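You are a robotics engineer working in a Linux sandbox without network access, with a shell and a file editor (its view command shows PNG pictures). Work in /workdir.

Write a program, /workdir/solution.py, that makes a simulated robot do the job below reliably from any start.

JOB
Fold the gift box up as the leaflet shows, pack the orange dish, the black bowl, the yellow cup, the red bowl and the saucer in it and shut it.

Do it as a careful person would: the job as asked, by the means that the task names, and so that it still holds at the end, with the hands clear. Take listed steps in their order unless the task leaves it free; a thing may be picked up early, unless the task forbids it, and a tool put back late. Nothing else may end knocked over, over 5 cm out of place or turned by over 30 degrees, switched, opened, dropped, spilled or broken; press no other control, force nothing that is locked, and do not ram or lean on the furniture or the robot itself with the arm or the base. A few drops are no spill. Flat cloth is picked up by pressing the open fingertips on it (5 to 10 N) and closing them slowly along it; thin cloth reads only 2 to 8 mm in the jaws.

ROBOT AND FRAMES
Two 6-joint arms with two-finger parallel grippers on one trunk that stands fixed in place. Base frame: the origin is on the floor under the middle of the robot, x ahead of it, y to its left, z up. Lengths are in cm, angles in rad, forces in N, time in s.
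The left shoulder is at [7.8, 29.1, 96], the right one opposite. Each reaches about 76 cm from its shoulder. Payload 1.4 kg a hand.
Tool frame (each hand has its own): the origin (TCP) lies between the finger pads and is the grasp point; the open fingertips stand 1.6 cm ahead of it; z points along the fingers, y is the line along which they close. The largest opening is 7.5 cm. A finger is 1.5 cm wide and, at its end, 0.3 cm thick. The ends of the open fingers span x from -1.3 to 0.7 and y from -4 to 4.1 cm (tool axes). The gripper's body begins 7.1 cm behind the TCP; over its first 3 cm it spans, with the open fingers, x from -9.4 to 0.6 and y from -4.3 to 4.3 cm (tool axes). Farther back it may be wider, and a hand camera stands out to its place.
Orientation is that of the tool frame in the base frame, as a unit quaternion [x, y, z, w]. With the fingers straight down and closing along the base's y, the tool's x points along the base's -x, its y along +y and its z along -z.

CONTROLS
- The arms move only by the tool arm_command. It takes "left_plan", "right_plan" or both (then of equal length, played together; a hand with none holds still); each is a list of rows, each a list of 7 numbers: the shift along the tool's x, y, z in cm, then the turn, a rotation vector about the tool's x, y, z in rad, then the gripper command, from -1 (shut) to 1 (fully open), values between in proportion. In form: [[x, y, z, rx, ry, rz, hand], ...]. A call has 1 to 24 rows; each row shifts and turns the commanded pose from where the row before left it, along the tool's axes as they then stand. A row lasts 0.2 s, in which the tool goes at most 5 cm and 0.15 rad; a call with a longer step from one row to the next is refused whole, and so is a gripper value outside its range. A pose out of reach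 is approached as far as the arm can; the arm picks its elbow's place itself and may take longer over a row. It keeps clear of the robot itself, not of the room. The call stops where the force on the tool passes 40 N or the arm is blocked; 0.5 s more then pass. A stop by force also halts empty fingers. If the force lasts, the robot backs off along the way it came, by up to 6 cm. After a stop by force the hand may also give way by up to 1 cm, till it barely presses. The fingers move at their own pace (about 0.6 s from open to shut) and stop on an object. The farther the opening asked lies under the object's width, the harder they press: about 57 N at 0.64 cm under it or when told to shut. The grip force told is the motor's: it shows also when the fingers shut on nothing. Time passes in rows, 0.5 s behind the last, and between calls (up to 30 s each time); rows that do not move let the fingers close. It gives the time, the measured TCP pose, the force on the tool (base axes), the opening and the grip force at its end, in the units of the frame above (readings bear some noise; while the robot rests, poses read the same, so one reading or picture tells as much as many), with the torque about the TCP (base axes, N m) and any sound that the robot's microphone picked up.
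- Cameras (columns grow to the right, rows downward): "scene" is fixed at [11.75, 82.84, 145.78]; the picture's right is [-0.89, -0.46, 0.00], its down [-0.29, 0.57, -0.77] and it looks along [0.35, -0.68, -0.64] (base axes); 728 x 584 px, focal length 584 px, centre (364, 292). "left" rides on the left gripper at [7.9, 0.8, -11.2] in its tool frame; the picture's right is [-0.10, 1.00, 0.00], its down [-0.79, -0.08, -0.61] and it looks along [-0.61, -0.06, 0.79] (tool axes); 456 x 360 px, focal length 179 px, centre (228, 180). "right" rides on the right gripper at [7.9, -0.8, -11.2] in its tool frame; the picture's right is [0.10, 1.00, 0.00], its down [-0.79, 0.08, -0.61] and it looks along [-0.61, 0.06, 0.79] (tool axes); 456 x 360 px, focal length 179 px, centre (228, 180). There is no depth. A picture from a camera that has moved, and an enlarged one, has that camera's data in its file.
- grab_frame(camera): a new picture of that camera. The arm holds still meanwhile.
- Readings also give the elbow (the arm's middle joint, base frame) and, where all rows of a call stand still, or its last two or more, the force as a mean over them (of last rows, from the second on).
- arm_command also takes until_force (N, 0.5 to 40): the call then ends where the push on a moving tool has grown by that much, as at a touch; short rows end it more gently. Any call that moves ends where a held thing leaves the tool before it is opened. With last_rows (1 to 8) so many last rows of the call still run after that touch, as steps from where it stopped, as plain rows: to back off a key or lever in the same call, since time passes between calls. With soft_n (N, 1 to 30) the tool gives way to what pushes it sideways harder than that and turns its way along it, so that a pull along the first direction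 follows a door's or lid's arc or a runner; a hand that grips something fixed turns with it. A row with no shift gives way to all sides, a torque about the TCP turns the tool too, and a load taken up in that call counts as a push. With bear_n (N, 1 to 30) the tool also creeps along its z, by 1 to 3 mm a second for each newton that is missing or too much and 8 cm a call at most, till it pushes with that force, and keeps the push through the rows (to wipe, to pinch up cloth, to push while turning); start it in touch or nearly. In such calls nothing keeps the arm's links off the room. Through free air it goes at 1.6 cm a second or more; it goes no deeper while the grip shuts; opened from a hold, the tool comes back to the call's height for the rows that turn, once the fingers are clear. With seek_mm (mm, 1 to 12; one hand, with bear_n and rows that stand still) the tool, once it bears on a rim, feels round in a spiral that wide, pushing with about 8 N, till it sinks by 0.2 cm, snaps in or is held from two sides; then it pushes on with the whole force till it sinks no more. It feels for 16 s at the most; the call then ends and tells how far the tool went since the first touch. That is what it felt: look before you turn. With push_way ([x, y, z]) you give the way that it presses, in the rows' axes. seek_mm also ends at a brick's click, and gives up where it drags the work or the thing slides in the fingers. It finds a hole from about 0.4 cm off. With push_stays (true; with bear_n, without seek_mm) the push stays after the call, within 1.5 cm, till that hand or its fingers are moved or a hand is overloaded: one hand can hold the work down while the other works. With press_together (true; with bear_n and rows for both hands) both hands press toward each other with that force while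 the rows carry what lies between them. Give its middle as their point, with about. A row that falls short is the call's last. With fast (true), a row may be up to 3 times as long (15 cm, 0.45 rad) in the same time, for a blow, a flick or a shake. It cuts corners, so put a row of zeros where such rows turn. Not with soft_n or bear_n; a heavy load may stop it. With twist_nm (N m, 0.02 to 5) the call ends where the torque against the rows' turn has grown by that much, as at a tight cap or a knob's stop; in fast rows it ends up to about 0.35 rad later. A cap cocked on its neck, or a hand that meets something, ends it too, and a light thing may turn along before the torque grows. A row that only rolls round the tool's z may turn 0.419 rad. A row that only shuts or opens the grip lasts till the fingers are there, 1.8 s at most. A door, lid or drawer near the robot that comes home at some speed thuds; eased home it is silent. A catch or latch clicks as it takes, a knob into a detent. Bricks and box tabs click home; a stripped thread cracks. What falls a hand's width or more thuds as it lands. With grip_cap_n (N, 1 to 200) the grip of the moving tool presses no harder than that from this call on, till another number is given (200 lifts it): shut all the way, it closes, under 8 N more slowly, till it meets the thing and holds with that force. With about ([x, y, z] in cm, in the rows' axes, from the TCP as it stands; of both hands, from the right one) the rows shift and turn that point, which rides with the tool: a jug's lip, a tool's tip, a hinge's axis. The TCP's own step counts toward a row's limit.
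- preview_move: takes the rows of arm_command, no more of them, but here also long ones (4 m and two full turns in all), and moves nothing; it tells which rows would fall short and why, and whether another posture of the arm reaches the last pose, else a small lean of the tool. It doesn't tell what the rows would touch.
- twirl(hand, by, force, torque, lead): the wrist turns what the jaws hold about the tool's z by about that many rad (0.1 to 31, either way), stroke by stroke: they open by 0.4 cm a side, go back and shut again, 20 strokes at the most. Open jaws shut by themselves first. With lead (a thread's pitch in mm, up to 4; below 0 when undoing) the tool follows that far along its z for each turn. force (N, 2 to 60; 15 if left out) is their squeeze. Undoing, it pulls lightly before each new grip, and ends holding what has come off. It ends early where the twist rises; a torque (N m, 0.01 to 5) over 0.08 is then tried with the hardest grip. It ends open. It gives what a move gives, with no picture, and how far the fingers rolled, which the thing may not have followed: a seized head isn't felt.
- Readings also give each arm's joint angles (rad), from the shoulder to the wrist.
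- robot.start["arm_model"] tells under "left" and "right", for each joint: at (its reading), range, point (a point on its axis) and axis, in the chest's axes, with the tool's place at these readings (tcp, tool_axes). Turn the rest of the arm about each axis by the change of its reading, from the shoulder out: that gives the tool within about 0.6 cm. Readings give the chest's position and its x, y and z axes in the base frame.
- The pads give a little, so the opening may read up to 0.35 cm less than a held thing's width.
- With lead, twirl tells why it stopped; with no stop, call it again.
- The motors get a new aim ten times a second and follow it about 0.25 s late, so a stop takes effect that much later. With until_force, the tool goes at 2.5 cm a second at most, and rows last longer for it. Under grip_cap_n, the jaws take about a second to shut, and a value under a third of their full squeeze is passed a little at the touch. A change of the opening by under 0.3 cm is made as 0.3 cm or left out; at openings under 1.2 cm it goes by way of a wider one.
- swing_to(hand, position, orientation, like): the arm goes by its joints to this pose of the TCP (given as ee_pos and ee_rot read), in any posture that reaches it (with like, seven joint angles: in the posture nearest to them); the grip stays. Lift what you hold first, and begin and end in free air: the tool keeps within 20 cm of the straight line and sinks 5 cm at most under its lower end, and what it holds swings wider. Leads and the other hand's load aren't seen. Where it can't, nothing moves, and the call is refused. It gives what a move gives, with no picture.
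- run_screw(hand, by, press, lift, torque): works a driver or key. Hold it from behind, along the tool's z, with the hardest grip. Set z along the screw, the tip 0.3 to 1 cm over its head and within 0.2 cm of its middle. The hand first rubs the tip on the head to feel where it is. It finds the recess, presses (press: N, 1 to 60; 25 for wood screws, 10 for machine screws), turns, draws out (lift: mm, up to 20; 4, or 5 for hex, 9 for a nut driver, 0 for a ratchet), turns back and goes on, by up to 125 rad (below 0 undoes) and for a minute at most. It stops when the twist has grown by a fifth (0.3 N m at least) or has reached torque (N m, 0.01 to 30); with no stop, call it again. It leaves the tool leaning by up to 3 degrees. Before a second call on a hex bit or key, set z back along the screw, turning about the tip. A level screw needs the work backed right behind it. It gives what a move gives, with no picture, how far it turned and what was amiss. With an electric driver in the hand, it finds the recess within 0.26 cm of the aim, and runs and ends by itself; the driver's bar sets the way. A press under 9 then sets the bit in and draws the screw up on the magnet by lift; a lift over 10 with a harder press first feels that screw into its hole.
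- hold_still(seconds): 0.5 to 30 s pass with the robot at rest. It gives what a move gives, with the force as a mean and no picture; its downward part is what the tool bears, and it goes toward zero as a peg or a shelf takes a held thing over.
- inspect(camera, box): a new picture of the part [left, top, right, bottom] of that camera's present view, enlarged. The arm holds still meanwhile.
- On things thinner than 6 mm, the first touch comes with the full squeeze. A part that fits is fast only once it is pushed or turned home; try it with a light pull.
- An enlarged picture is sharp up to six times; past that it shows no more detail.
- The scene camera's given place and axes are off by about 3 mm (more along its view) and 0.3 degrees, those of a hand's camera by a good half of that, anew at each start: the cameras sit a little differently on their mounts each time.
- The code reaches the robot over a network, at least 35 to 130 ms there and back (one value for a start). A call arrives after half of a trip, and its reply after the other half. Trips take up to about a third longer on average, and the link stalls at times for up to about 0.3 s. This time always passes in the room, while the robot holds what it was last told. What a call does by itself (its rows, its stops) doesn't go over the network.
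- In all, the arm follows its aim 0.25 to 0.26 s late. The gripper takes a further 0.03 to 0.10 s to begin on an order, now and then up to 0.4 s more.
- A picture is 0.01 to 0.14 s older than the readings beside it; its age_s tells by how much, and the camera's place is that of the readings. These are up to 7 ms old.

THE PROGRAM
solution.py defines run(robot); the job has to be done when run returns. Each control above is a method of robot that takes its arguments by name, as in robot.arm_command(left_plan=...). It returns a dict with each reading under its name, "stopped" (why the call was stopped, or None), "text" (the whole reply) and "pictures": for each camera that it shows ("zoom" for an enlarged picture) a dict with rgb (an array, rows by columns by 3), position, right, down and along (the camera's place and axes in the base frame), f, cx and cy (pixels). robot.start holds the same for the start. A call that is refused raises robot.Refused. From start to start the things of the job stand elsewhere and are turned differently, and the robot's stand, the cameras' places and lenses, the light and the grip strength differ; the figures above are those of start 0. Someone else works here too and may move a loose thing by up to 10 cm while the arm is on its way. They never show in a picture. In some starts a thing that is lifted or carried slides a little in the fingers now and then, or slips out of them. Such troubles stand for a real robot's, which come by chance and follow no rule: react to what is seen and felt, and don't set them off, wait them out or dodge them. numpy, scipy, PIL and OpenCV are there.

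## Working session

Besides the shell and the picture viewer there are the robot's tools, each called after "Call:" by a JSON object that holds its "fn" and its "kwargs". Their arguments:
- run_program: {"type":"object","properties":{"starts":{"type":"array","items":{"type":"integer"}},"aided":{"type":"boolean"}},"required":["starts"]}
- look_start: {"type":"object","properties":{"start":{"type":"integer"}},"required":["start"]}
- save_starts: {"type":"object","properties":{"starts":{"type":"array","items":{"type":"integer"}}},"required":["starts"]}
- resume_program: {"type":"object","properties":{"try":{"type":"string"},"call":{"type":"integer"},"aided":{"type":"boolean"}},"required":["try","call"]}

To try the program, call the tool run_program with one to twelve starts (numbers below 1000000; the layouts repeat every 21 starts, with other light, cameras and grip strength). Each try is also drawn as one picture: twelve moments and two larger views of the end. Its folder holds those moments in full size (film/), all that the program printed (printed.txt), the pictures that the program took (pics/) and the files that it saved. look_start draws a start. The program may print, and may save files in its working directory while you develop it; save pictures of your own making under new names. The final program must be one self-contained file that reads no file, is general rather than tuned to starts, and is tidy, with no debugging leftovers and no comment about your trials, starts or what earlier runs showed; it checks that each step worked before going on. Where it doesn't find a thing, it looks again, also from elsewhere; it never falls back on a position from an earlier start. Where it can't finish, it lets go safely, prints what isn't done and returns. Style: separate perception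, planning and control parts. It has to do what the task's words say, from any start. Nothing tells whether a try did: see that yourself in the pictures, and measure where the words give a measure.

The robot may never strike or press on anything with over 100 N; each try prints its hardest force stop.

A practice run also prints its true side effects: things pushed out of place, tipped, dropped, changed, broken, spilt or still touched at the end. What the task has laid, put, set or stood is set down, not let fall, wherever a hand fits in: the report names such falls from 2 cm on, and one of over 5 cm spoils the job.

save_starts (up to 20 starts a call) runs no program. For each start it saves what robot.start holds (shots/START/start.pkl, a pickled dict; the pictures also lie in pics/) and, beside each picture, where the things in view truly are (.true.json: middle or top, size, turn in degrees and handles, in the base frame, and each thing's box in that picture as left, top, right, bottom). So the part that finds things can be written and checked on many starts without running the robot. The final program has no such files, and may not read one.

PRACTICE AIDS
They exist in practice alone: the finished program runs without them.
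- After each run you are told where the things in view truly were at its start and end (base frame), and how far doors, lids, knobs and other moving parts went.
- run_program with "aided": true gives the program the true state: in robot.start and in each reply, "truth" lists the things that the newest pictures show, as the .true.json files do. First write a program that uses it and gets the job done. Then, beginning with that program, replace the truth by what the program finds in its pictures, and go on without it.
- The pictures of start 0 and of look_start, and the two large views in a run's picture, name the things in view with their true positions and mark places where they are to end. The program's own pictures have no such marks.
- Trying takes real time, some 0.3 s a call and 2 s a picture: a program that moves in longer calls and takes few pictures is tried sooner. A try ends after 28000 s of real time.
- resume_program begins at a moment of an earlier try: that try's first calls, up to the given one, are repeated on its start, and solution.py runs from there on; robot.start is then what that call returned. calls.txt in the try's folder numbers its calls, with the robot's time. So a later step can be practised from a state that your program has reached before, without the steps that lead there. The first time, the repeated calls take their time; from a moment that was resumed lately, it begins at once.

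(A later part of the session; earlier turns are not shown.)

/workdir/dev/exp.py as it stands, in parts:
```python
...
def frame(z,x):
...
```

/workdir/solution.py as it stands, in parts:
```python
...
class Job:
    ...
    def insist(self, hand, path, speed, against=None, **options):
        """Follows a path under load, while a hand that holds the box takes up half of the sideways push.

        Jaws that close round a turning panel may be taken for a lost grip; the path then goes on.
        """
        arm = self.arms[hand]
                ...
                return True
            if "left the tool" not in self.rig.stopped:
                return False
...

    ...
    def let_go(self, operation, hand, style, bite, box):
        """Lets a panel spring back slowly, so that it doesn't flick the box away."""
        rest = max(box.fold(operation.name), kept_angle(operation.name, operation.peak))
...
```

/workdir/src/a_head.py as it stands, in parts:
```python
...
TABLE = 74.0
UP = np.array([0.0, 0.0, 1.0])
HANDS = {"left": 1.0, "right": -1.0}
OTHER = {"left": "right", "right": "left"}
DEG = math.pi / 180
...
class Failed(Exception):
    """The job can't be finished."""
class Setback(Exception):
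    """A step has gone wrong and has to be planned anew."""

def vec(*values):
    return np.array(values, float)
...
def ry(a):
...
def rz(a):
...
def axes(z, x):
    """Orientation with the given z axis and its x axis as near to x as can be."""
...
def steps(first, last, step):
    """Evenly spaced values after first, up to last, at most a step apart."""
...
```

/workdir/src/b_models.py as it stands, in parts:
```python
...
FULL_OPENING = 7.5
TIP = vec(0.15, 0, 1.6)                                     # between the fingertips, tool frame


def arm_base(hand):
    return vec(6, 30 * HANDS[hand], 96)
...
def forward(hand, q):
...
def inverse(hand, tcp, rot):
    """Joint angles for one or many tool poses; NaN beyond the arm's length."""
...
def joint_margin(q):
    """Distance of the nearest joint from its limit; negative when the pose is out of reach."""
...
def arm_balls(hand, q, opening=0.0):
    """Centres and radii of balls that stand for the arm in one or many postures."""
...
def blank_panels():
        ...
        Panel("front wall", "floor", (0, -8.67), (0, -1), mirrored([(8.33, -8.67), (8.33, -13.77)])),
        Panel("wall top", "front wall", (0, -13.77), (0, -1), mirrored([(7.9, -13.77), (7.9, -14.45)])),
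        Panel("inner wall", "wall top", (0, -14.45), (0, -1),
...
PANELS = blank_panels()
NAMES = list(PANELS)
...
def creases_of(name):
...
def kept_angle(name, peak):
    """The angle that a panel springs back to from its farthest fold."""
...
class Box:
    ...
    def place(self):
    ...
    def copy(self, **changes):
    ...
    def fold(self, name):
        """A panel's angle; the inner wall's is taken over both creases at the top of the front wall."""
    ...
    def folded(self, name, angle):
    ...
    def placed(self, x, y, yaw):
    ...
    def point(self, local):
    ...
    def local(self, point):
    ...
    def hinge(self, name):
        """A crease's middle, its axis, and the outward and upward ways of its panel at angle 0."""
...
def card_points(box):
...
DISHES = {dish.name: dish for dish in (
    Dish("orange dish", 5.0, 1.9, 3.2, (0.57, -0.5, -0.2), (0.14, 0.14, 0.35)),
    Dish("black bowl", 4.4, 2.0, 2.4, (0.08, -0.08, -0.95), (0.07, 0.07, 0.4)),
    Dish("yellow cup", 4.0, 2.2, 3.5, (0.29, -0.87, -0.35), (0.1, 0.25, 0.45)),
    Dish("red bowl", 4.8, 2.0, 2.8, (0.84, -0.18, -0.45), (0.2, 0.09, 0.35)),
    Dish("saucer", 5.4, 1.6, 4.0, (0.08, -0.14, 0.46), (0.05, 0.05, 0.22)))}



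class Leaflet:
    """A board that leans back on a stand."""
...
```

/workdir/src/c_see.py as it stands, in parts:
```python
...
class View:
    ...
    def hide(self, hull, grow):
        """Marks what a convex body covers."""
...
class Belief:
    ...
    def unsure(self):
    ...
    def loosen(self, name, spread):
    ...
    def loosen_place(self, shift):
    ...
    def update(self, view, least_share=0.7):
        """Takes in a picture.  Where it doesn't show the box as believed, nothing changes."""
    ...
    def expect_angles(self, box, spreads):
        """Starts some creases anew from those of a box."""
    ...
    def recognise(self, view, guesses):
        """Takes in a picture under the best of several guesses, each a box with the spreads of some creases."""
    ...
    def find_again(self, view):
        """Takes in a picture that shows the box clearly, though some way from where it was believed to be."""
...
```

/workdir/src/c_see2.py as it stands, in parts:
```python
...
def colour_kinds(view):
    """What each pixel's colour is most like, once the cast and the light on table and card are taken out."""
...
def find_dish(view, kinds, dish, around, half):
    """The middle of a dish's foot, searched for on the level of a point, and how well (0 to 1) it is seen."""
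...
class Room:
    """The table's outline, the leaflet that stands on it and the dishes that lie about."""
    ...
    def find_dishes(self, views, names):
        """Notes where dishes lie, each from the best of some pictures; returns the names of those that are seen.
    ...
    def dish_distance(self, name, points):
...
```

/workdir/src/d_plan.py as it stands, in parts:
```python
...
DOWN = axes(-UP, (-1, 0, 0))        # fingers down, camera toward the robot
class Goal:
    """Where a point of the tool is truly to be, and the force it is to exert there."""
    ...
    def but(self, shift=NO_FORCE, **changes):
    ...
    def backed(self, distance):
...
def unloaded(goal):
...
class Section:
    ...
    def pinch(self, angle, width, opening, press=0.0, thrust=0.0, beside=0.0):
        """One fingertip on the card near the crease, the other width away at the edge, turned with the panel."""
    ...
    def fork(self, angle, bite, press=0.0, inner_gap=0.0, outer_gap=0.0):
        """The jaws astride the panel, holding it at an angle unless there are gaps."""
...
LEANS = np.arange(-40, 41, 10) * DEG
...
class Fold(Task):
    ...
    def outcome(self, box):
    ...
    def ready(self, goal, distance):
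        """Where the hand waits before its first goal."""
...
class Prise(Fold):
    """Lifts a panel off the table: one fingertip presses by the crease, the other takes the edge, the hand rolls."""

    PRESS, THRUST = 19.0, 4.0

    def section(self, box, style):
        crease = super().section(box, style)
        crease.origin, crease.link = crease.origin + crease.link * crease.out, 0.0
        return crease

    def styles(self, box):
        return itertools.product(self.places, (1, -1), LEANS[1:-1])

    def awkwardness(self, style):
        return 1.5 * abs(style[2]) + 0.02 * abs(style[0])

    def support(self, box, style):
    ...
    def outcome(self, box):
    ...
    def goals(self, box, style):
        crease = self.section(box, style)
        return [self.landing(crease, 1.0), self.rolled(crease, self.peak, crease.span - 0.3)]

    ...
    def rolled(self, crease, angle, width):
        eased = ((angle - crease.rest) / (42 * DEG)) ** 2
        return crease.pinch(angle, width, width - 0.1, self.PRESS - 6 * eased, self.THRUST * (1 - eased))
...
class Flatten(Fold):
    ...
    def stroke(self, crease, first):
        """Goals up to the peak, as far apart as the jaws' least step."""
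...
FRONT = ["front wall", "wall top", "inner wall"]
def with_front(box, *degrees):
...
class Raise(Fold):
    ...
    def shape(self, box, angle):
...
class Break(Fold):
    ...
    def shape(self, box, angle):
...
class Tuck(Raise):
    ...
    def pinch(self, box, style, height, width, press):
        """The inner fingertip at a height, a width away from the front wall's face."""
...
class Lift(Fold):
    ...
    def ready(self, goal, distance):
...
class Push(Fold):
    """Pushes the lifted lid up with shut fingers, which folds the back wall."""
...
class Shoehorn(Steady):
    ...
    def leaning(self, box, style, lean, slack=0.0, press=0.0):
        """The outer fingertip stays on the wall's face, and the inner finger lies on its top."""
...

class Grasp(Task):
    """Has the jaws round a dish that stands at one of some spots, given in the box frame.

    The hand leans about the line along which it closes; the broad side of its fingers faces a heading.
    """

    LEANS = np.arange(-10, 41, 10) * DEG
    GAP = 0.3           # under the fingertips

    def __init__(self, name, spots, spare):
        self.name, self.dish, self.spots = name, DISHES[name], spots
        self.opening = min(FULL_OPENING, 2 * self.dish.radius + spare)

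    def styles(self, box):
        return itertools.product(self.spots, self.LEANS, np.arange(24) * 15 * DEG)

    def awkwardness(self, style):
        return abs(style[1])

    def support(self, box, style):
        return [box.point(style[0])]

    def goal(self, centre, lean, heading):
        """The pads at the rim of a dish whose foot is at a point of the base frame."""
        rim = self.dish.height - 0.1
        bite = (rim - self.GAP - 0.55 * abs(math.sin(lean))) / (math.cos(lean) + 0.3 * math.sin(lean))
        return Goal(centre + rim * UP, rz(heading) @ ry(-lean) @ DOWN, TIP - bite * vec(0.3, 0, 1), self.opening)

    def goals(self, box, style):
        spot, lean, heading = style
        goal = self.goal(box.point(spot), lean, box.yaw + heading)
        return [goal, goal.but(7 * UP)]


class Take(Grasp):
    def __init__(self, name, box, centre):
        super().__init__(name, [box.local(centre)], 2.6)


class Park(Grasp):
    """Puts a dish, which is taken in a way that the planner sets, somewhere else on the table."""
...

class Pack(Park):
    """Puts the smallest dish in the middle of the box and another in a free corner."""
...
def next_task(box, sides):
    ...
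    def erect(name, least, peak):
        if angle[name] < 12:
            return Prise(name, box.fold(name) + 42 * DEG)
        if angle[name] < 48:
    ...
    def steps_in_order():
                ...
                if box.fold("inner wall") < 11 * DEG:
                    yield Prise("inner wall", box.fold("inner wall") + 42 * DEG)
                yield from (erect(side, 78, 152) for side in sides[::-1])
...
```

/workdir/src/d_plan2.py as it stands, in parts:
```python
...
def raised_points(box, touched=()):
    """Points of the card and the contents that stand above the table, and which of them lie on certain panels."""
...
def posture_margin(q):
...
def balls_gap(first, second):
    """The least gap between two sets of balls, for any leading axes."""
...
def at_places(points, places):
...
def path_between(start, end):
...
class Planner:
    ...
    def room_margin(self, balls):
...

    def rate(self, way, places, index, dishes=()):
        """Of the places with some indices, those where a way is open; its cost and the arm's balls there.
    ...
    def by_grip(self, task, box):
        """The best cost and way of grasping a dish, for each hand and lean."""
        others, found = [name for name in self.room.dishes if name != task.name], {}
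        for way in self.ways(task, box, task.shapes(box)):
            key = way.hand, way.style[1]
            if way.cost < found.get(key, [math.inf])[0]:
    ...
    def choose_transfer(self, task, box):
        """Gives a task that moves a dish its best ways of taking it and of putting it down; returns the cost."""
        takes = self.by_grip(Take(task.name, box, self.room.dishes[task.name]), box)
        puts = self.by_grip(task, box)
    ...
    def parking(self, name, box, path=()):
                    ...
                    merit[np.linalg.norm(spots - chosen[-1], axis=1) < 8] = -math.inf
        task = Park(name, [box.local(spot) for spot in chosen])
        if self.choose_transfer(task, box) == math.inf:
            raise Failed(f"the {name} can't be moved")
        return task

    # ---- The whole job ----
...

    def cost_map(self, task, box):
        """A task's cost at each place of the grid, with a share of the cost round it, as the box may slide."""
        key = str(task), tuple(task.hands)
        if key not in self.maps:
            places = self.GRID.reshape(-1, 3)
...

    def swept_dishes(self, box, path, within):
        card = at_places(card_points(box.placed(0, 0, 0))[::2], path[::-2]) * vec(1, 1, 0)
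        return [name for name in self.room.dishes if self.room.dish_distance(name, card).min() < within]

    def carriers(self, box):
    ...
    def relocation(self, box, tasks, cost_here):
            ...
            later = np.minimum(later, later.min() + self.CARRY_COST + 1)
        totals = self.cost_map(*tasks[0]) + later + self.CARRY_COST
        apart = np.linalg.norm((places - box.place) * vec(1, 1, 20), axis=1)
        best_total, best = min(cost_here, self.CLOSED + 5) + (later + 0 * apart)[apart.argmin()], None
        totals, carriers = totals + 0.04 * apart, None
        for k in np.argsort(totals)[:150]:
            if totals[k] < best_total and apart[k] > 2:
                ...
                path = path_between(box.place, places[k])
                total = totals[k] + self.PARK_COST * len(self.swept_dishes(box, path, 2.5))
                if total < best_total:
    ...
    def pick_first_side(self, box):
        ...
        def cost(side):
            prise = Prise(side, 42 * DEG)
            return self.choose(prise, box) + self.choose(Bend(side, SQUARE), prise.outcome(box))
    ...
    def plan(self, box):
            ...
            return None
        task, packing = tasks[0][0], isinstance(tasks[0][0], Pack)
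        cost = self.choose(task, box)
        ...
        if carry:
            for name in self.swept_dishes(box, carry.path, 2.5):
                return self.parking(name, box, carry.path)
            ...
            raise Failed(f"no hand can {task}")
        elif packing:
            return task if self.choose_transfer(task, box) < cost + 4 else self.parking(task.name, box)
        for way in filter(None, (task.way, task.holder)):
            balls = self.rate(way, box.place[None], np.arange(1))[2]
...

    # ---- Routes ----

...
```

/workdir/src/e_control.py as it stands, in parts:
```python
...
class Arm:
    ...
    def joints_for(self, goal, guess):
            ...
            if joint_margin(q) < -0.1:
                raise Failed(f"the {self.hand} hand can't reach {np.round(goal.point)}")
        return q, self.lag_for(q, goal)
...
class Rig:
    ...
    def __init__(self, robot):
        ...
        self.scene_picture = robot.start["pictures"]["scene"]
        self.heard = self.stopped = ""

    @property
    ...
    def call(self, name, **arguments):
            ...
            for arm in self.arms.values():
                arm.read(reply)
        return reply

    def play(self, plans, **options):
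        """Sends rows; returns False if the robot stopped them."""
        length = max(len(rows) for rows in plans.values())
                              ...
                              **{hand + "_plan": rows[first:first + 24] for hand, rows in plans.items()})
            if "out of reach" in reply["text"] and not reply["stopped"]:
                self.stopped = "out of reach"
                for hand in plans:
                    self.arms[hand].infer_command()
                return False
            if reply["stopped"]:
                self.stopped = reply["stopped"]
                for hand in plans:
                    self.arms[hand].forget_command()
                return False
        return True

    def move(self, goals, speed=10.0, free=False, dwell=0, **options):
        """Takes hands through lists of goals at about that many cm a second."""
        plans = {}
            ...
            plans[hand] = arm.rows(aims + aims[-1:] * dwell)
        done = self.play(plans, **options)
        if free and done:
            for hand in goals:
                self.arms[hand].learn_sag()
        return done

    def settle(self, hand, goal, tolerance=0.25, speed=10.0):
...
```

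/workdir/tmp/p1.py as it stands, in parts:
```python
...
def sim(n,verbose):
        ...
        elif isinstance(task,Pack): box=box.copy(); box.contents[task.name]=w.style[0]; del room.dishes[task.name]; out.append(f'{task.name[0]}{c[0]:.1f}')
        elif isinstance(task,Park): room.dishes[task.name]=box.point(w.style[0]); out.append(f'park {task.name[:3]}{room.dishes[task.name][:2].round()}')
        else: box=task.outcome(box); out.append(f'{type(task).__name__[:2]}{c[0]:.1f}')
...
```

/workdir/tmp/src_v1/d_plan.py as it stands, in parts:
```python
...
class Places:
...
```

```bash
cd /workdir && cat src/c_see2.py
```

```text
# ======================================================================================
# Perception: the table, the leaflet and the dishes
# ======================================================================================

KINDS = ["table", "card", *DISHES]
KIND_COLOUR = np.array([(-0.08, -0.22, 0), (0.22, -0.35, 0.07)] + [d.colour for d in DISHES.values()], np.float32)
KIND_SPREAD = np.array([(0.045, 0.045, 0.4), (0.06, 0.06, 0.4)] + [d.spread for d in DISHES.values()], np.float32)


def colour_kinds(view):
    """What each pixel's colour is most like, once the cast and the light on table and card are taken out."""
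    colour = np.dstack([chroma(view.log), view.log.mean(2)])
    spots = view.on_level(np.dstack(np.meshgrid(*map(np.arange, view.hidden.shape[::-1]))), TABLE)
    ground = (view.hidden == 0) & (np.abs(spots[..., 0] - 45) < 28) & (np.abs(spots[..., 1]) < 58)
    for tolerance in (0.16, 0.1, 0.08):
        off = colour[..., None, :2] - KIND_COLOUR[:2, :2]
        distance = np.linalg.norm(off, axis=-1)
        alike = ground[..., None] & (distance < tolerance)
        if alike.sum() > 500:
            colour[..., :2] -= np.median(off[alike], 0)
    weight = alike.any(-1).astype(np.float32)
    overall = np.average(colour[..., 2], weights=weight + 1e-6)
    light, weight = (cv2.GaussianBlur(image, (0, 0), 14) for image in (weight * colour[..., 2], weight))
    colour[..., 2] -= (light + 0.02 * overall) / (weight + 0.02)
    misfit = (((colour[..., None, :] - KIND_COLOUR) / KIND_SPREAD) ** 2).sum(-1) + 2 * np.log(KIND_SPREAD).sum(1)
    return misfit.argmin(-1).astype(np.int16)


def level_grid(middle, half, step):
    xs, ys = (np.arange(middle[k] - half[k], middle[k] + half[k], step) for k in (0, 1))
    return np.dstack(np.broadcast_arrays(xs[:, None], ys, middle[2]))


def kinds_on_grid(view, kinds, grid):
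    """The kind that the picture shows at each point of a grid; -1 where it shows none."""
    seen = view.shows(grid.reshape(-1, 3)).reshape(grid.shape[:2])
    return np.where(seen, cv2.remap(kinds, view.project(grid)[0].astype(np.float32), None, cv2.INTER_NEAREST), -1)


def centroid(pixels):
    moments = cv2.moments(cv2.convexHull(pixels.astype(np.float32)))
    return vec(moments["m10"], moments["m01"]) / max(moments["m00"], 1e-6)


def find_dish(view, kinds, dish, around, half):
    """The middle of a dish's foot, searched for on the level of a point, and how well (0 to 1) it is seen."""
    step, rim = 0.3, 16
    grid = level_grid(around + 0.85 * dish.height * UP, np.add(half, rim * step), step)
    shown, own = kinds_on_grid(view, kinds, grid), KINDS.index(dish.name)
    offsets = np.arange(-rim, rim + 1) * step
    beyond = np.hypot(offsets[:, None], offsets) - dish.radius
    disc, ring = (mask.astype(np.float32) / mask.sum() for mask in (beyond < -0.15, np.abs(beyond - 1.3) < 0.5))
    clutter = np.select([shown == own, shown > KINDS.index("card"), shown < 0], [2.0, 1.0, 0.45])
    scores = cv2.filter2D(1.0 * (shown == own), -1, disc) - cv2.filter2D(clutter, -1, ring)
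    scores = scores[rim:-rim, rim:-rim]
    centre = grid[rim:-rim, rim:-rim].reshape(-1, 3)[scores.argmax()] - 0.85 * dish.height * UP
    pixels = np.argwhere(cv2.medianBlur(np.uint8((kinds == own) & (view.hidden == 0)), 3))[:, ::-1]
    for _ in range(3):
        halo = cv2.convexHull(view.project(centre + dish.points * vec(1.25, 1.25, 1))[0].astype(np.float32))
        blob = pixels[inside(halo[:, 0], pixels)]
        if len(blob) > 20 and view.shows(centre + dish.points).all():
            found, modelled = view.on_level([centroid(blob), centroid(view.project(centre + dish.points)[0])],
                                            centre[2] + dish.height)
            centre = centre + found - modelled
    return centre, float(scores.max())


class Room:
    """The table's outline, the leaflet that stands on it and the dishes that lie about."""

    STEP = 0.5
    GRID = level_grid(vec(55, 0, TABLE), (50, 85), STEP)
    SURE = 0.6

    def __init__(self):
        self.bare, self.seen = np.zeros((2, *self.GRID.shape[:2]))      # counts of pictures
        self.outline = self.leaflet = None
        self.dishes = {}

    def survey(self, views, box):
        """Maps the table and the leaflet."""
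        for view in views:
            shown = kinds_on_grid(view, colour_kinds(view), self.GRID)
            self.seen += shown >= 0
            self.bare += shown == KINDS.index("table")
        to_card = cKDTree(card_points(box)[:, :2]).query(self.GRID[..., :2], distance_upper_bound=5)[0]
        table = cv2.morphologyEx(np.uint8(self.bare > 0.3 * self.seen), cv2.MORPH_OPEN, np.ones((5, 5))) > 0
        labels = cv2.connectedComponents(np.uint8(table | (to_card < 4)))[1]
        table &= labels == labels.flat[to_card.argmin()]
        if table.sum() > 1000:
            self.outline = ConvexHull(self.GRID[table][:, :2]).equations
            self.leaflet = self.find_leaflet(to_card < 1.2)

    def find_leaflet(self, under_card):
        """The leaflet's foot is a line with open table before and beside it, and none to be seen behind it."""
        evidence = np.where(under_card | (self.bare > 0), 1, np.where(self.seen > 0, -1, 0)).astype(np.float32)
        evidence *= self.table_margin(self.GRID) > 0
        offsets = level_grid(vec(0, 0, 0), (26.01, 26.01), self.STEP)
        found = []
        for yaw in np.arange(-40, 41, 2) * DEG:
            behind, beside = np.moveaxis(offsets @ rz(yaw), -1, 0)[:2]
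            beside = np.abs(beside) - Leaflet.WIDTH / 2
            template = np.where((behind > 0) & (beside < 0), -1.0, 1.0) * (np.abs(behind) < 4) * (beside < 4)
            scores = cv2.filter2D(evidence, -1, template.astype(np.float32))
            found.append((scores.max(), *self.GRID.reshape(-1, 3)[scores.argmax(), :2], yaw))
        return Leaflet(*max(found)[1:])

    def find_dishes(self, views, names):
        """Notes where dishes lie, each from the best of some pictures; returns the names of those that are seen.

        A dish that was seen before is looked for near that place, another one all over the table.
        """
        for view in views:
            view.hide(self.leaflet.hull, 0.3)
        kinds, found = [colour_kinds(view) for view in views], []
        for name in names:
            area = (self.dishes[name], (13, 13)) if name in self.dishes else (vec(48, 0, TABLE), (36, 68))
            sightings = [find_dish(view, kind, DISHES[name], *area) for view, kind in zip(views, kinds)]
            sightings = [row for row in sightings if row[1] > self.SURE and self.table_margin(row[0]) > 0]
            if sightings:
                self.dishes[name] = max(sightings, key=lambda row: row[1])[0]
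                found.append(name)
        return found

    def table_margin(self, points):
        return -(points[..., :2] @ self.outline[:, :2].T + self.outline[:, 2]).max(-1)

    def leaflet_distance(self, points):
        return self.leaflet.distance(points) if self.leaflet else np.full(points.shape[:-1], math.inf)

    def dish_distance(self, name, points):
        dish, local = DISHES[name], points - self.dishes[name]
        return np.hypot(np.maximum(np.linalg.norm(local[..., :2], axis=-1) - dish.radius, 0),
                        np.maximum(local[..., 2] - dish.height, 0))
```

```bash
cd /workdir && for f in 20 22 23 26 28; do echo "#### $f"; cat tmp/e$f.py; done; grep -l -i "drag" tmp/e*.py; ls runs | tail -3
```

```text
#### 20
CHEAT=True; VERB=False
def main(job):
    op=Tuck()
    hand, style = job.get_ready(op, 4)
    holder, box = job.arms[OTHER[hand]].goal, job.box
    job.rig.settle(hand, unloaded(op.goals(box, style)[0]), 0.4, 8)
    first, *_, last = op.angles(box)
    job.insist(hand,[op.goal(box,style,first)],4,holder,dwell=1,grip_cap_n=200)
    cuts=[first]+[RAD(a) for a in (30,55,90,125,150,175,200,220,240,255,270)]
    for a,b in zip(cuts,cuts[1:]):
        path = [op.goal(box, style, angle) for angle in steps(a, b, 3 * DEG)]
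        job.insist(hand, path, 5, holder)
        peek(job,f'{D(b):.0f}',hand,cams=('scene',hand))
    g=path[-1].but(opening=0.0)
    job.insist(hand, [g], 5, holder, dwell=5); peek(job,'pinch',hand)
    mark(job,'pinched')
    path = [unloaded(g).but(opening=opening) for opening in steps(0.6, 2.6, 0.4)]
    job.insist(hand, path + [path[-1].but(7 * UP)], 7, holder); peek(job,'free',hand)
    mark(job,'free')
#### 22
CHEAT=True; VERB=False
def main(job):
    hand='right'; arm=job.arms[hand]; box=job.box; holder=job.arms['left'].goal
    g=arm.goal
    def at(z,opening,down):
        p=box.point((0,-8.82+opening,z))
        return g.but(point=p,at=TIP+np.sign(g.at[1]-TIP[1])*vec(0,opening/2,0),opening=opening,force=-down*UP)
    job.insist(hand,[at(3.0,1.9,3),at(2.0,2.15,4),at(1.0,2.4,4)],4,holder,dwell=2); peek(job,'deep',hand)
    for o in (2.0,1.6,1.2,0.8,0.0):
        job.insist(hand,[at(1.0,max(o,1.0),0).but(opening=o)],4,holder,dwell=3); peek(job,f'pinch {o}',hand,cams=('scene',hand))
    mark(job,'deep pinched')
    g=at(1.0,1.0,0)
    path=[g.but(opening=o) for o in steps(0.6,2.6,0.4)]
    job.insist(hand, path + [path[-1].but(8 * UP)], 7, holder); peek(job,'free',hand)
    mark(job,'free')
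#### 23
CHEAT=True; VERB=False
class Seat(Operation):
    touched=Raise.touched
    def __init__(s): super().__init__('inner wall',math.pi)
    def shapes(s,box): return [box]
    def support(s,box,style): return [box.point((style[0],-8,0))]
    def styles(s,box): return itertools.product((-4,0,4),(1,-1),LEANS[2:-2])
    def goals(s,box,style):
        along,flip,lean=style
        return [Goal(box.point((along,-8.15,5.4)),box.rot@ry(lean)@axes(-UP,(0,flip,0)),TIP,0.0,-20*UP)]
def main(job):
    job.lift('left',8)
    job.expect_front(90,73,106,2)
    for n in('near side','far side','near front ear','far front ear'): job.belief.expect(n,RAD(88),.03)
    op=Seat()
    hand,style=job.get_ready(op,4)
    g=op.goals(job.box,style)[0]
    job.rig.settle(hand,unloaded(g).but(UP),0.2)
    for f in (4,8,12,16,20,25,30):
        job.insist(hand,[g.but(force=-f*UP)],4,dwell=1); peek(job,f'press {f}',hand,cams=('scene',hand))
    job.lift(hand,6); peek(job,'free',hand)
    mark(job,'seated')
#### 26
CHEAT=True; VERB=False
def main(job):
    rig=job.rig; names=("back wall", "lid", "near wing", "far wing", "flap")
    job.flatten('far wing',RAD(156)); job.flatten('flap',RAD(168)); mark(job,'flat')
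    job.raise_back(); mark(job,'back')
    op=Shut()
    hand, style = job.get_ready(op, 5)
    box=job.box; other=OTHER[hand]
    rig.settle(hand, unloaded(op.goals(box, style)[0]), 0.4, 8)
    first, *_, held = op.angles(box)
    cuts = [first, 90 * DEG, held, *(vec(135, 145, 155, 165, 175, 180) * DEG)]
    for a, b in zip(cuts, cuts[1:]):
        job.insist(hand, [op.goal(box, style, angle) for angle in steps(a, b, 3 * DEG)], 8)
        job.trace(f"{b / DEG:.0f}", hand, *names)
        if b == held:
            mark(job,'held')
            h=unloaded(job.arms[other].goal); x=box.local(h.point)[0]; s=-np.sign(h.rot[:,1]@box.rot[:,1])
            path=[Goal(box.point((x,-8.85,3.6)),turn(box.rot[:,0]*r*DEG)@h.rot,TIP+vec(0,s*o/2,0),o,box.rot@vec(0,.8,0)) for r,o in ((0,1.3),(8,1.9),(16,2.3),(24,2.6),(32,2.9),(38,3.0))]
            rig.move({other:path},5); job.trace('rolled',other,*names)
        if abs(b-155*DEG)<.01:
            rig.move({other:[path[-1].but(box.rot@vec(0,-1,2)),path[-1].but(box.rot@vec(0,-6,6))]},6); job.trace('alone',other,*names)
    mark(job, "down")
    for press in (4, 8):
        job.insist(hand, [op.goal(box, style, math.pi).but(force=-press * UP)], 5, dwell=2)
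        job.trace(f"press {press}", hand, *names)
    rig.call("hold_still", seconds=5)
    job.insist(hand, [unloaded(op.goal(box, style, angle)) for angle in steps(math.pi, 150 * DEG, 3 * DEG)], 4)
    job.trace("free", hand, *names)
#### 28
CHEAT=True; VERB=False
def main(job):
    op=Shut(); box=job.box; hand,other='left','right'; style=(0.0,-1,0.0,-45*DEG); holding=op.holding
    names = ("back wall", "lid", "near wing", "far wing", "flap")
    job.insist(hand,[op.goal(box,style,157*DEG).but(force=-2*UP)],4,dwell=1); job.trace('eased',hand,*names)
    for a,b in ((48,40),(40,32),(32,24)):
        job.insist(other,[holding.leaning(box,job.hold_style,l*DEG,0.1).but(force=-2*UP) for l in steps(a,b,4)],4,dwell=1); job.trace(f'lean {b}',other,*names)
    for a in (162,166,170):
        job.insist(hand,[op.goal(box,style,a*DEG).but(force=-3*UP)],4,dwell=1); job.trace(f'{a}',hand,*names)
    mark(job,'in')
    path=[holding.leaning(box,job.hold_style,l*DEG,0.4) for l in steps(24,45,7)]
    job.insist(other,path+[path[-1].backed(2),path[-1].backed(7)],5); job.trace('alone',other,*names)
    for press in (4, 8):
        job.insist(hand, [op.goal(box, style, math.pi).but(force=-press * UP)], 5, dwell=2)
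        job.trace(f"press {press}", hand, *names)
    job.rig.call("hold_still", seconds=4)
    job.lift(hand, 15)
    for _ in range(3):
        job.trace("free", hand, *names)
        job.rig.call("hold_still", seconds=20)
059_start10
060_start10
061_start10
```

```bash
cd /workdir && python3 - <<'E'
def sub(p,a,b,n=1):
    s=open(p).read()
    assert s.count(a)>=1,(p,a)
    open(p,'w').write(s.replace(a,b) if n==0 else s.replace(a,b,n))
P='src/d_plan.py'
sub(P,'''    PRESS, THRUST = 19.0, 4.0

    def section(self, box, style):
        crease = super().section(box, style)
        crease.origin, crease.link = crease.origin + crease.link * crease.out, 0.0
        return crease

    def styles(self, box):
        return itertools.product(self.places, (1, -1), LEANS[1:-1])

    def awkwardness(self, style):
        return 1.5 * abs(style[2]) + 0.02 * abs(style[0])
''','''    PRESS, THRUST, ROLL = 19.0, 4.0, 42 * DEG

    def __init__(self, name, box):
        super().__init__(name, box.fold(name) + self.ROLL)

    def section(self, box, style):
        crease = super().section(box, style)
        crease.origin, crease.link = crease.origin + crease.link * crease.out, 0.0
        return crease

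    def styles(self, box):
        return itertools.product(self.places, (1, -1), LEANS[1:-1], self.ROLL - vec(0, 6, 12, 17) * DEG)

    def awkwardness(self, style):
        return 1.5 * abs(style[2]) + 0.02 * abs(style[0]) + 7 * (self.ROLL - style[3])
''')
sub(P,"self.rolled(crease, self.peak, crease.span - 0.3)]","self.rolled(crease, crease.rest + crease.roll, crease.span - 0.3)]")
sub(P,"eased = ((angle - crease.rest) / (42 * DEG)) ** 2","eased = ((angle - crease.rest) / self.ROLL) ** 2")
sub(P,'''        if angle[name] < 12:
            return Prise(name, box.fold(name) + 42 * DEG)''','''        if angle[name] < 13:
            return Prise(name, box)''')
sub(P,'''Prise("inner wall", box.fold("inner wall") + 42 * DEG)''','''Prise("inner wall", box)''')
s=open(P).read()
a=s.index('class Grasp(Task):'); b=s.index('class Pack(Park):')
s=s[:a]+'''class Grasp(Task):
    """Has the jaws round a dish that stands at one of some spots, given in the box frame.

    The hand leans toward a heading, about the line along which it closes.
    """

    GAP = 0.3           # under the fingertips

    def __init__(self, name, spots, spare):
        self.name, self.dish, self.spots = name, DISHES[name], spots
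        self.width = 2 * self.dish.radius
        self.opening = min(FULL_OPENING, self.width + spare)

    def styles(self, box):
        return itertools.product(self.spots, np.arange(24) * 15 * DEG, np.arange(-10, 41, 10) * DEG)

    def grip(self, style):
        """What can't change while the dish is held."""
        return style[2]

    def awkwardness(self, style):
        return abs(style[2])

    def support(self, box, style):
        return [box.point(style[0])]

    def goal(self, centre, heading, lean):
        """The pads at the rim of a dish whose foot is at a point of the base frame."""
        rim = self.dish.height - 0.1
        bite = (rim - self.GAP - 0.55 * abs(math.sin(lean))) / (math.cos(lean) + 0.3 * math.sin(lean))
        return Goal(centre + rim * UP, rz(heading) @ ry(-lean) @ DOWN, TIP - bite * vec(0.3, 0, 1), self.opening)

    def goals(self, box, style):
        goal = self.goal(box.point(style[0]), box.yaw + style[1], *style[2:])
        return [goal, goal.but(7 * UP)]


class Nip(Grasp):
    """Has the jaws astride the wall of a dish, which lets the hand lean farther."""

    def __init__(self, name, spots, leans):
        super().__init__(name, spots, 0.0)
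        self.width, self.opening, self.leans = 0.3, 1.9, leans

    def styles(self, box):
        return itertools.product(self.spots, np.arange(24) * 15 * DEG, self.leans, (1, -1))

    def grip(self, style):
        return style[3]

    def goal(self, centre, heading, lean, flip):
        rim = centre + rz(heading) @ vec(0.15 - self.dish.radius, 0, self.dish.height)
        bite = (self.dish.height - 0.15 - (self.opening / 2 + 0.25) * math.sin(48 * DEG)) / math.cos(48 * DEG)
        return Goal(rim, rz(heading) @ ry(-lean) @ axes(-UP, (0, flip, 0)), TIP - bite * UP, self.opening)


class Park(Grasp):
    """Puts a dish, which is taken in a way that the planner sets, somewhere else on the table."""

    taken = None

    def __init__(self, name, spots):
        super().__init__(name, spots, 1.5)

    def taking(self, box, centre):
        return Grasp(self.name, [box.local(centre)], 2.6)


class Draw(Nip):
    """Brings a far dish nearer, holding it by its wall."""

    taken = None

    def __init__(self, name, spots):
        super().__init__(name, spots, [DISHES[name].flare])

    def taking(self, box, centre):
        return Nip(self.name, [box.local(centre)], vec(40, 48, 56) * DEG)


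'''+s[b:]
open(P,'w').write(s)

P='src/d_plan2.py'
sub(P,'''        """The best cost and way of grasping a dish, for each hand and lean."""''','''        """The best cost and way of grasping a dish, for each hand and grip."""''')
sub(P,"key = way.hand, way.style[1]","key = way.hand, task.grip(way.style)")
sub(P,"takes = self.by_grip(Take(task.name, box, self.room.dishes[task.name]), box)","takes = self.by_grip(task.taking(box, self.room.dishes[task.name]), box)")
sub(P,'''        task = Park(name, [box.local(spot) for spot in chosen])
        if self.choose_transfer(task, box) == math.inf:
            raise Failed(f"the {name} can't be moved")
        return task
''','''        for kind in (Park, Draw):
            task = kind(name, [box.local(spot) for spot in chosen])
            if self.choose_transfer(task, box) < math.inf:
                return task
        raise Failed(f"the {name} can't be moved")
''')
sub(P,'''        key = str(task), tuple(task.hands)
        if key not in self.maps:''','''        key = str(task), tuple(task.hands)
        if anew or key not in self.maps:''')
sub(P,"def cost_map(self, task, box):","def cost_map(self, task, box, anew=False):")
sub(P,'''        totals = self.cost_map(*tasks[0]) + later + self.CARRY_COST
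        apart = np.linalg.norm((places - box.place) * vec(1, 1, 20), axis=1)
''','''        apart = np.linalg.norm((places - box.place) * vec(1, 1, 20), axis=1)
        outdated = cost_here > self.cost_map(*tasks[0])[apart.argmin()] + 4
        totals = self.cost_map(*tasks[0], outdated) + later + self.CARRY_COST
''')
sub(P,'''    def swept_dishes(self, box, path, within):
        card = at_places(card_points(box.placed(0, 0, 0))[::2], path[::-2]) * vec(1, 1, 0)
        return [name for name in self.room.dishes if self.room.dish_distance(name, card).min() < within]
''','''    def swept_dishes(self, box, path):
        """The dishes that the box would meet on a path, or that its raised lid would keep the hands from."""
        card = at_places(card_points(box.placed(0, 0, 0))[::2], path[::-2])
        berth = np.full(card.shape[:2], 2.5)
        berth[0, card[0, :, 2] > TABLE + 8] = 9.0
        return [name for name in self.room.dishes if (self.room.dish_distance(name, card * vec(1, 1, 0)) < berth).any()]
''')
sub(P,"self.swept_dishes(box, path, 2.5)","self.swept_dishes(box, path)")
sub(P,"self.swept_dishes(box, carry.path, 2.5)","self.swept_dishes(box, carry.path)")
sub(P,"prise = Prise(side, 42 * DEG)","prise = Prise(side, box)")
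sub(P,'''        elif packing:
            return task if self.choose_transfer(task, box) < cost + 4 else self.parking(task.name, box)
''','''        elif isinstance(task, Pack):
            return task if self.choose_transfer(task, box) < cost + 4 else self.parking(task.name, box)
        elif isinstance(task, Lift):
            for name in self.swept_dishes(Push().outcome(box), box.place[None]):
                return self.parking(name, box)
''')
sub(P,"task, packing = tasks[0][0], isinstance(tasks[0][0], Pack)","task = tasks[0][0]")
s=open(P).read()
a=s.index('    # ---- Routes ----')
s=s[:a]+'''    # ---- Routes and lookouts ----

    def clearance(self, hand, opening, box, other_balls, held=None):
        """A function that tells how clear of everything an arm is in its postures."""
        tree = cKDTree(np.vstack([raised_points(box)[0], box.point((0, 0, 0))]))

        def margins(q):
            centres, radii = balls = arm_balls(hand, q, opening)
            distances = [centres[..., 2] - TABLE, tree.query(centres, distance_upper_bound=15)[0]]
            distances += [self.room.dish_distance(name, centres) for name in self.room.dishes if name != held]
            return np.min([self.room_margin(balls), (np.min(distances, 0) - radii).min(-1),
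                           balls_gap(balls, other_balls) - 2], 0)

        return margins

    def route(self, hand, start, end, margins):
        """Goals that take a hand from one posture to another, clear of everything."""
        def lifted(q, height):
            tcp, rot = forward(hand, q)
            raised = inverse(hand, tcp + height * UP, rot)
            return raised if posture_margin(raised) > -0.5 else q - vec(0, height / 50, 0, 0, 0, 0)

        if joint_margin(end) < -0.05:
            raise Setback(f"the {hand} hand's goal is out of reach")
        generator = np.random.default_rng(0)
        ends = np.minimum(margins(np.array([start, end])), 2.5) - 0.3
        for attempt in range(600):
            height = (0, 4, 8, 14, 20)[attempt % 5]
            vias = [start, lifted(start, height), lifted(end, height), end]
            if attempt >= 5:
                via = (vias[1] + vias[2]) / 2 + generator.normal(size=6) * min(0.6, 0.1 + attempt / 300)
                if posture_margin(via) < 0:
                    continue
                vias.insert(2, via)
            path = np.array([a + part * (b - a) for a, b in zip(vias, vias[1:])
                             for part in steps(0, 1, 0.07 / (np.abs((b - a) * vec(1, 1, 1, 0.6, 0.6, 0.6)).max() + 1e-6))])
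            tcps, rots = forward(hand, path)
            wanted = np.min([ends[k] + 0.3 * np.linalg.norm(tcps - forward(hand, q)[0], axis=1)
                             for k, q in enumerate((start, end))], 0)
            if (margins(path) >= np.minimum(wanted, 2.5)).all():
                return [Goal(tcp + rot @ TIP, rot) for tcp, rot in zip(tcps, rots)]
        raise Setback(f"no clear route for the {hand} hand")

    def lookout(self, hand, target, bearing, margins):
        """A goal from which the hand's camera sees a point, if it can from a bearing off the arm's own."""
        own = math.atan2(*(target - arm_base(hand))[1::-1])
        for distance, part, lean in itertools.product((33, 40, 48), (1, 0.5, 0), vec(0, 15, -15, 30, 45) * DEG):
            rot = rz(own + part * bearing) @ ry(-lean) @ DOWN
            goal = Goal(target, rot, CAMERA_PLACE + distance * CLEAR_SIGHT, FULL_OPENING)
            q = inverse(hand, goal.tcp, rot)
            if posture_margin(q) > 0.5 and margins(q) > 3:
                return goal.but(point=goal.tcp + rot @ TIP, at=TIP)
        return None
'''
open(P,'w').write(s)
sub('src/b_models.py','''TIP = vec(0.15, 0, 1.6)                                     # between the fingertips, tool frame
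''','''TIP = vec(0.15, 0, 1.6)                                     # between the fingertips, tool frame
CAMERA_PLACE = vec(7.9, 0, -11.2)
CLEAR_SIGHT = vec(-0.38, 0, 0.92)                           # from the camera, past the fingertips
''')
sub('src/b_models.py',"(0.05, 0.05, 0.22)))}\n\n\n\n","(0.05, 0.05, 0.22)))}\n\n\n")

P='src/e_control.py'
sub(P,'''raise Failed(f"the {self.hand} hand can't reach''','''raise Setback(f"the {self.hand} hand can't reach''')
sub(P,'''        self.heard = self.stopped = ""
''','''        self.clicks = 0
''')
sub(P,'''                arm.read(reply)
        return reply
''','''                arm.read(reply)
        self.clicks += reply["text"].partition("heard:")[2].partition("\\n")[0].count("click")
        return reply
''')
sub(P,'''        """Sends rows; returns False if the robot stopped them."""''','''        """Sends rows, which have to be played to their end."""''')
sub(P,'''            if "out of reach" in reply["text"] and not reply["stopped"]:
                self.stopped = "out of reach"
                for hand in plans:
                    self.arms[hand].infer_command()
                return False
            if reply["stopped"]:
                self.stopped = reply["stopped"]
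                for hand in plans:
                    self.arms[hand].forget_command()
                return False
        return True
''','''            if reply["stopped"]:
                for hand in plans:
                    self.arms[hand].forget_command()
                raise Setback(reply["stopped"])
            if "out of reach" in reply["text"]:
                for hand in plans:
                    self.arms[hand].infer_command()
                raise Setback("a move fell short")
''')
sub(P,'''        done = self.play(plans, **options)
        if free and done:
            for hand in goals:
                self.arms[hand].learn_sag()
        return done
''','''        self.play(plans, **options)
        if free:
            for hand in goals:
                self.arms[hand].learn_sag()
''')
E
cat > src/f_job.py <<'E'


# ======================================================================================
# Control: moving about and looking
# ======================================================================================

class Motion:
    """Moves that all tasks are made of."""

    def __init__(self, robot):
        self.rig, self.room = Rig(robot), Room()
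        self.planner, self.arms, self.belief = Planner(self.room), self.rig.arms, self.rig.belief

    @property
    def box(self):
        return self.belief.box

    def balls(self, hand):
        return arm_balls(hand, self.arms[hand].posture(), self.arms[hand].opening)

    def clearance(self, hand, opening, held=None):
        return self.planner.clearance(hand, opening, self.box, self.balls(OTHER[hand]), held)

    def travel(self, hand, goal, held=None):
        """Takes a hand through free air to a goal; the jaws stay as they are if they hold a dish."""
        route = self.planner.route(hand, self.arms[hand].posture(), inverse(hand, goal.tcp, goal.rot),
                                   self.clearance(hand, goal.opening, held))
        self.rig.move({hand: [step.but(opening=None if held else goal.opening) for step in route]},
                      16 if held else 22, free=True)

    def rest(self, hand):
        goal = Goal(vec(27, 44 * HANDS[hand], TABLE + 24), DOWN, TIP, FULL_OPENING)
        if np.linalg.norm(self.arms[hand].point() - goal.point) > 5:
            self.travel(hand, goal)

    def lift(self, hand, height, opening=0.0):
        """Takes the load off a hand, opens it slowly and raises it."""
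        arm = self.arms[hand]
        goal = unloaded(arm.goal).but(point=arm.point(arm.goal.at))
        path = [goal] + [goal.but(opening=part * opening) for part in (0.5, 0.7, 0.85, 1, 1) if opening]
        self.insist(hand, path + [path[-1].but(height * UP)], 10, free=True)

    def insist(self, hand, path, speed, against=None, **options):
        """Follows a path under load, while a hand that holds the box takes up half of the sideways push.

        Jaws that close round a turning panel may be taken for a lost grip; the path then goes on.
        """
        arm = self.arms[hand]
        for stops in itertools.count():
            goals = {hand: path}
            if against:
                goals[OTHER[hand]] = [against.but(force=against.force - goal.force * vec(0.5, 0.5, 0)) for goal in path]
            try:
                return self.rig.move(goals, speed, **options)
            except Setback as setback:
                if "left the tool" not in str(setback) or stops == 4:
                    raise
            misses = [np.linalg.norm(arm.point(goal.at) - goal.point) for goal in path]
            path = path[min(int(np.argmin(misses)) + 1, len(path) - 1):]

    def wait(self, seconds):
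        self.rig.call("hold_still", seconds=seconds)

    def let_go_of_all(self):
        """Frees both hands from whatever they touch, the less loaded one first."""
        for arm in sorted(self.arms.values(), key=lambda arm: arm.goal.force[2], reverse=True):
            for back, up in ((4, 4), (0, 6), (2, 0)):
                here = Goal(arm.point(), arm.pose()[1])
                if here.point[2] > TABLE + 22:
                    break
                try:
                    openings = np.minimum(arm.opening + vec(0.2, 0.5, 0.8, 1.2, 1.6), FULL_OPENING)
                    path = [here] + [here.but(opening=opening) for opening in openings] + [here.backed(back)]
                    self.insist(arm.hand, path + [path[-1].but(up * UP)], 6, free=True)
                    break
                except Setback as setback:
                    print(f"backing off: {setback}")


class Looking(Motion):
    """Keeps the beliefs about the box, the room and the dishes up to date."""

    SIGHTS = [(48, -38), (48, 38), (30, -25), (30, 25), (64, -25), (64, 25), (35, -52), (35, 52), (45, -5), (45, 5)]

    def picture(self, camera):
        return self.rig.scene_close_up(self.box.point((0, 6, 0)), 30) if camera == "scene" else self.rig.view(camera)

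    def look(self, hand, guesses=()):
        """Takes pictures until one shows the box, with the hand's own camera first; returns those taken, if one did."""
        views = []
        for camera in (hand, "scene", OTHER[hand]):
            views.append(self.picture(camera))
            if self.belief.recognise(views[-1], guesses) if guesses else self.belief.update(views[-1]):
                return views
        for view in views:
            if self.belief.find_again(view):
                self.belief.update(self.picture(hand))
                return views
        return None

    def go_to_see(self, hand, target, bearing=0.0):
        """Takes a hand to where its camera sees a point; returns whether there is such a place."""
        self.rest(OTHER[hand])
        goal = self.planner.lookout(hand, target, bearing, self.clearance(hand, FULL_OPENING))
        if goal:
            self.travel(hand, goal)
        return goal is not None

    def review(self, hand, names, guesses=()):
        """Looks, from elsewhere if need be, until the box's place and some of its creases are known."""
        def known():
            return seen and not set(names) & set(self.belief.unsure())

        seen = self.look(hand, guesses)
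        if seen and not known():
            self.belief.update(self.picture("scene"))
        for hand, bearing in itertools.product((hand, OTHER[hand]), (0, 45 * DEG, -45 * DEG)):
            if known():
                return
            target = np.mean([self.box.hinge(name)[0] for name in names] + [self.box.point((0, 0, 0))], 0)
            if self.go_to_see(hand, target, bearing):
                seen = self.look(hand, () if seen else guesses) or seen
        if not seen:
            raise Setback("the box isn't as expected")

    def survey(self):
        """Finds the box, the table and the leaflet, from the first pictures and, where they don't do, from others."""
        views = [self.rig.view(camera, self.rig.robot.start["pictures"][camera]) for camera in ("scene", *HANDS)]
        views = [view for view in views if self.belief.update(view)]
        for hand, aside in itertools.product(HANDS, (8, -8, 0)):
            if len(views) >= 2:
                break
            arm = self.arms[hand]
            self.rig.move({hand: [Goal(vec(28, (22 + aside) * HANDS[hand], TABLE + 27), DOWN, TIP, arm.grip)]}, 15, free=True)
            views += [view for view in map(self.rig.view, ("scene", hand)) if self.belief.update(view)]
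        self.room.survey(views, self.box)
        if self.room.outline is None:
            raise Failed("the box isn't to be seen")
        self.room.find_dishes(views, DISHES)

    def seek_dishes(self):
        """Looks all over the table for the dishes whose places aren't known."""
        for x, y in self.SIGHTS:
            lost = [name for name in DISHES if name not in self.room.dishes and name not in self.belief.contents]
            hand = "left" if y > 0 else "right"
            if lost and self.go_to_see(hand, vec(x, y, TABLE)):
                views = [self.rig.view(hand), self.rig.view("scene")]
                self.belief.update(views[0])
                self.room.find_dishes(views, lost)
        for name in DISHES:
            if name not in self.room.dishes and name not in self.belief.contents:
                raise Failed(f"the {name} isn't to be seen")

    def confirm(self, hand, planned, names=()):
        """Looks once more before the hand sets to work: things may have been moved while it was on its way."""
        dishes, views = dict(self.room.dishes), self.look(hand)
        if not views:
            raise Setback("the box isn't as expected")
        if (np.linalg.norm((self.box.place - planned.place) * vec(1, 1, 12)) > 2.5
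                or any(abs(self.box.fold(name) - planned.fold(name)) > 12 * DEG for name in names)):
            raise Changed("the box isn't as planned")
        near = [name for name in dishes if np.linalg.norm(dishes[name] - self.box.point((0, 6, 0))) < 35]
        for name in self.room.find_dishes(views[:1], near):
            if np.linalg.norm(self.room.dishes[name] - dishes[name]) > 4:
                raise Changed(f"the {name} isn't where it was")


# ======================================================================================
# Control: folding
# ======================================================================================

class Folding(Looking):
    """One method for each kind of task on the box."""

    def get_ready(self, task, height):
        """Brings the hands into place for a task; returns the working hand and its style."""
        planned, hand, style = self.box, task.way.hand, task.way.style
        if task.holder:
            self.hold(task.holding, task.holder, planned)
        else:
            self.rest(OTHER[hand])
        self.travel(hand, task.ready(task.goals(self.box, style)[0], height))
        self.confirm(hand, planned, [task.name])
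        return hand, style

    def hold(self, holding, way, planned):
        hand, above = way.hand, unloaded(holding.goals(planned, way.style)[0]).but(5 * UP, opening=holding.opening)
        if not balls_gap(arm_balls(hand, inverse(hand, above.tcp, above.rot)), self.balls(OTHER[hand])) > 7:
            self.rest(OTHER[hand])
        self.travel(hand, above)
        self.confirm(hand, planned)
        goal = holding.goals(self.box, way.style)[0]
        self.rig.settle(hand, unloaded(goal).but(holding.hover * UP, opening=holding.opening), 0.4)
        self.insist(hand, [unloaded(goal)] * 3 + [goal], 5, grip_cap_n=200)

    def expect(self, name, angle, spread, slide):
        """A panel has been let go at about an angle, and the box may have slid."""
        for crease in creases_of(name):
            self.belief.expect(crease, angle / len(creases_of(name)), spread if crease == name else 0.05)
        self.belief.loosen_place(slide)

    def prise(self, task):
        hand, style = self.get_ready(task, 4)
        arm, crease = self.arms[hand], task.section(self.box, style)
        landing, peak = task.landing(crease, 1.0), crease.rest + crease.roll
        self.rig.settle(hand, unloaded(landing).but(UP))
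        self.insist(hand, [unloaded(landing), landing], 4, dwell=1)
        error = (arm.point(landing.at) - landing.point) * UP
        width, angle = crease.span - 0.15, crease.rest + 3 * DEG
        path = [task.landing(crease, gap) for gap in (0.7, 0.35, 0.0)]
        path += [task.rolled(crease, a, width) for a in steps(crease.rest, angle, DEG)]
        self.insist(hand, [goal.but(error) for goal in path], 4, grip_cap_n=200)
        for _ in range(3):
            if arm.squeeze < 9.5:
                width, angle = width - 0.31, angle + DEG
                self.insist(hand, [task.rolled(crease, angle, width).but(error)], 4, dwell=1)
        while arm.squeeze > 1.5 and angle < peak:
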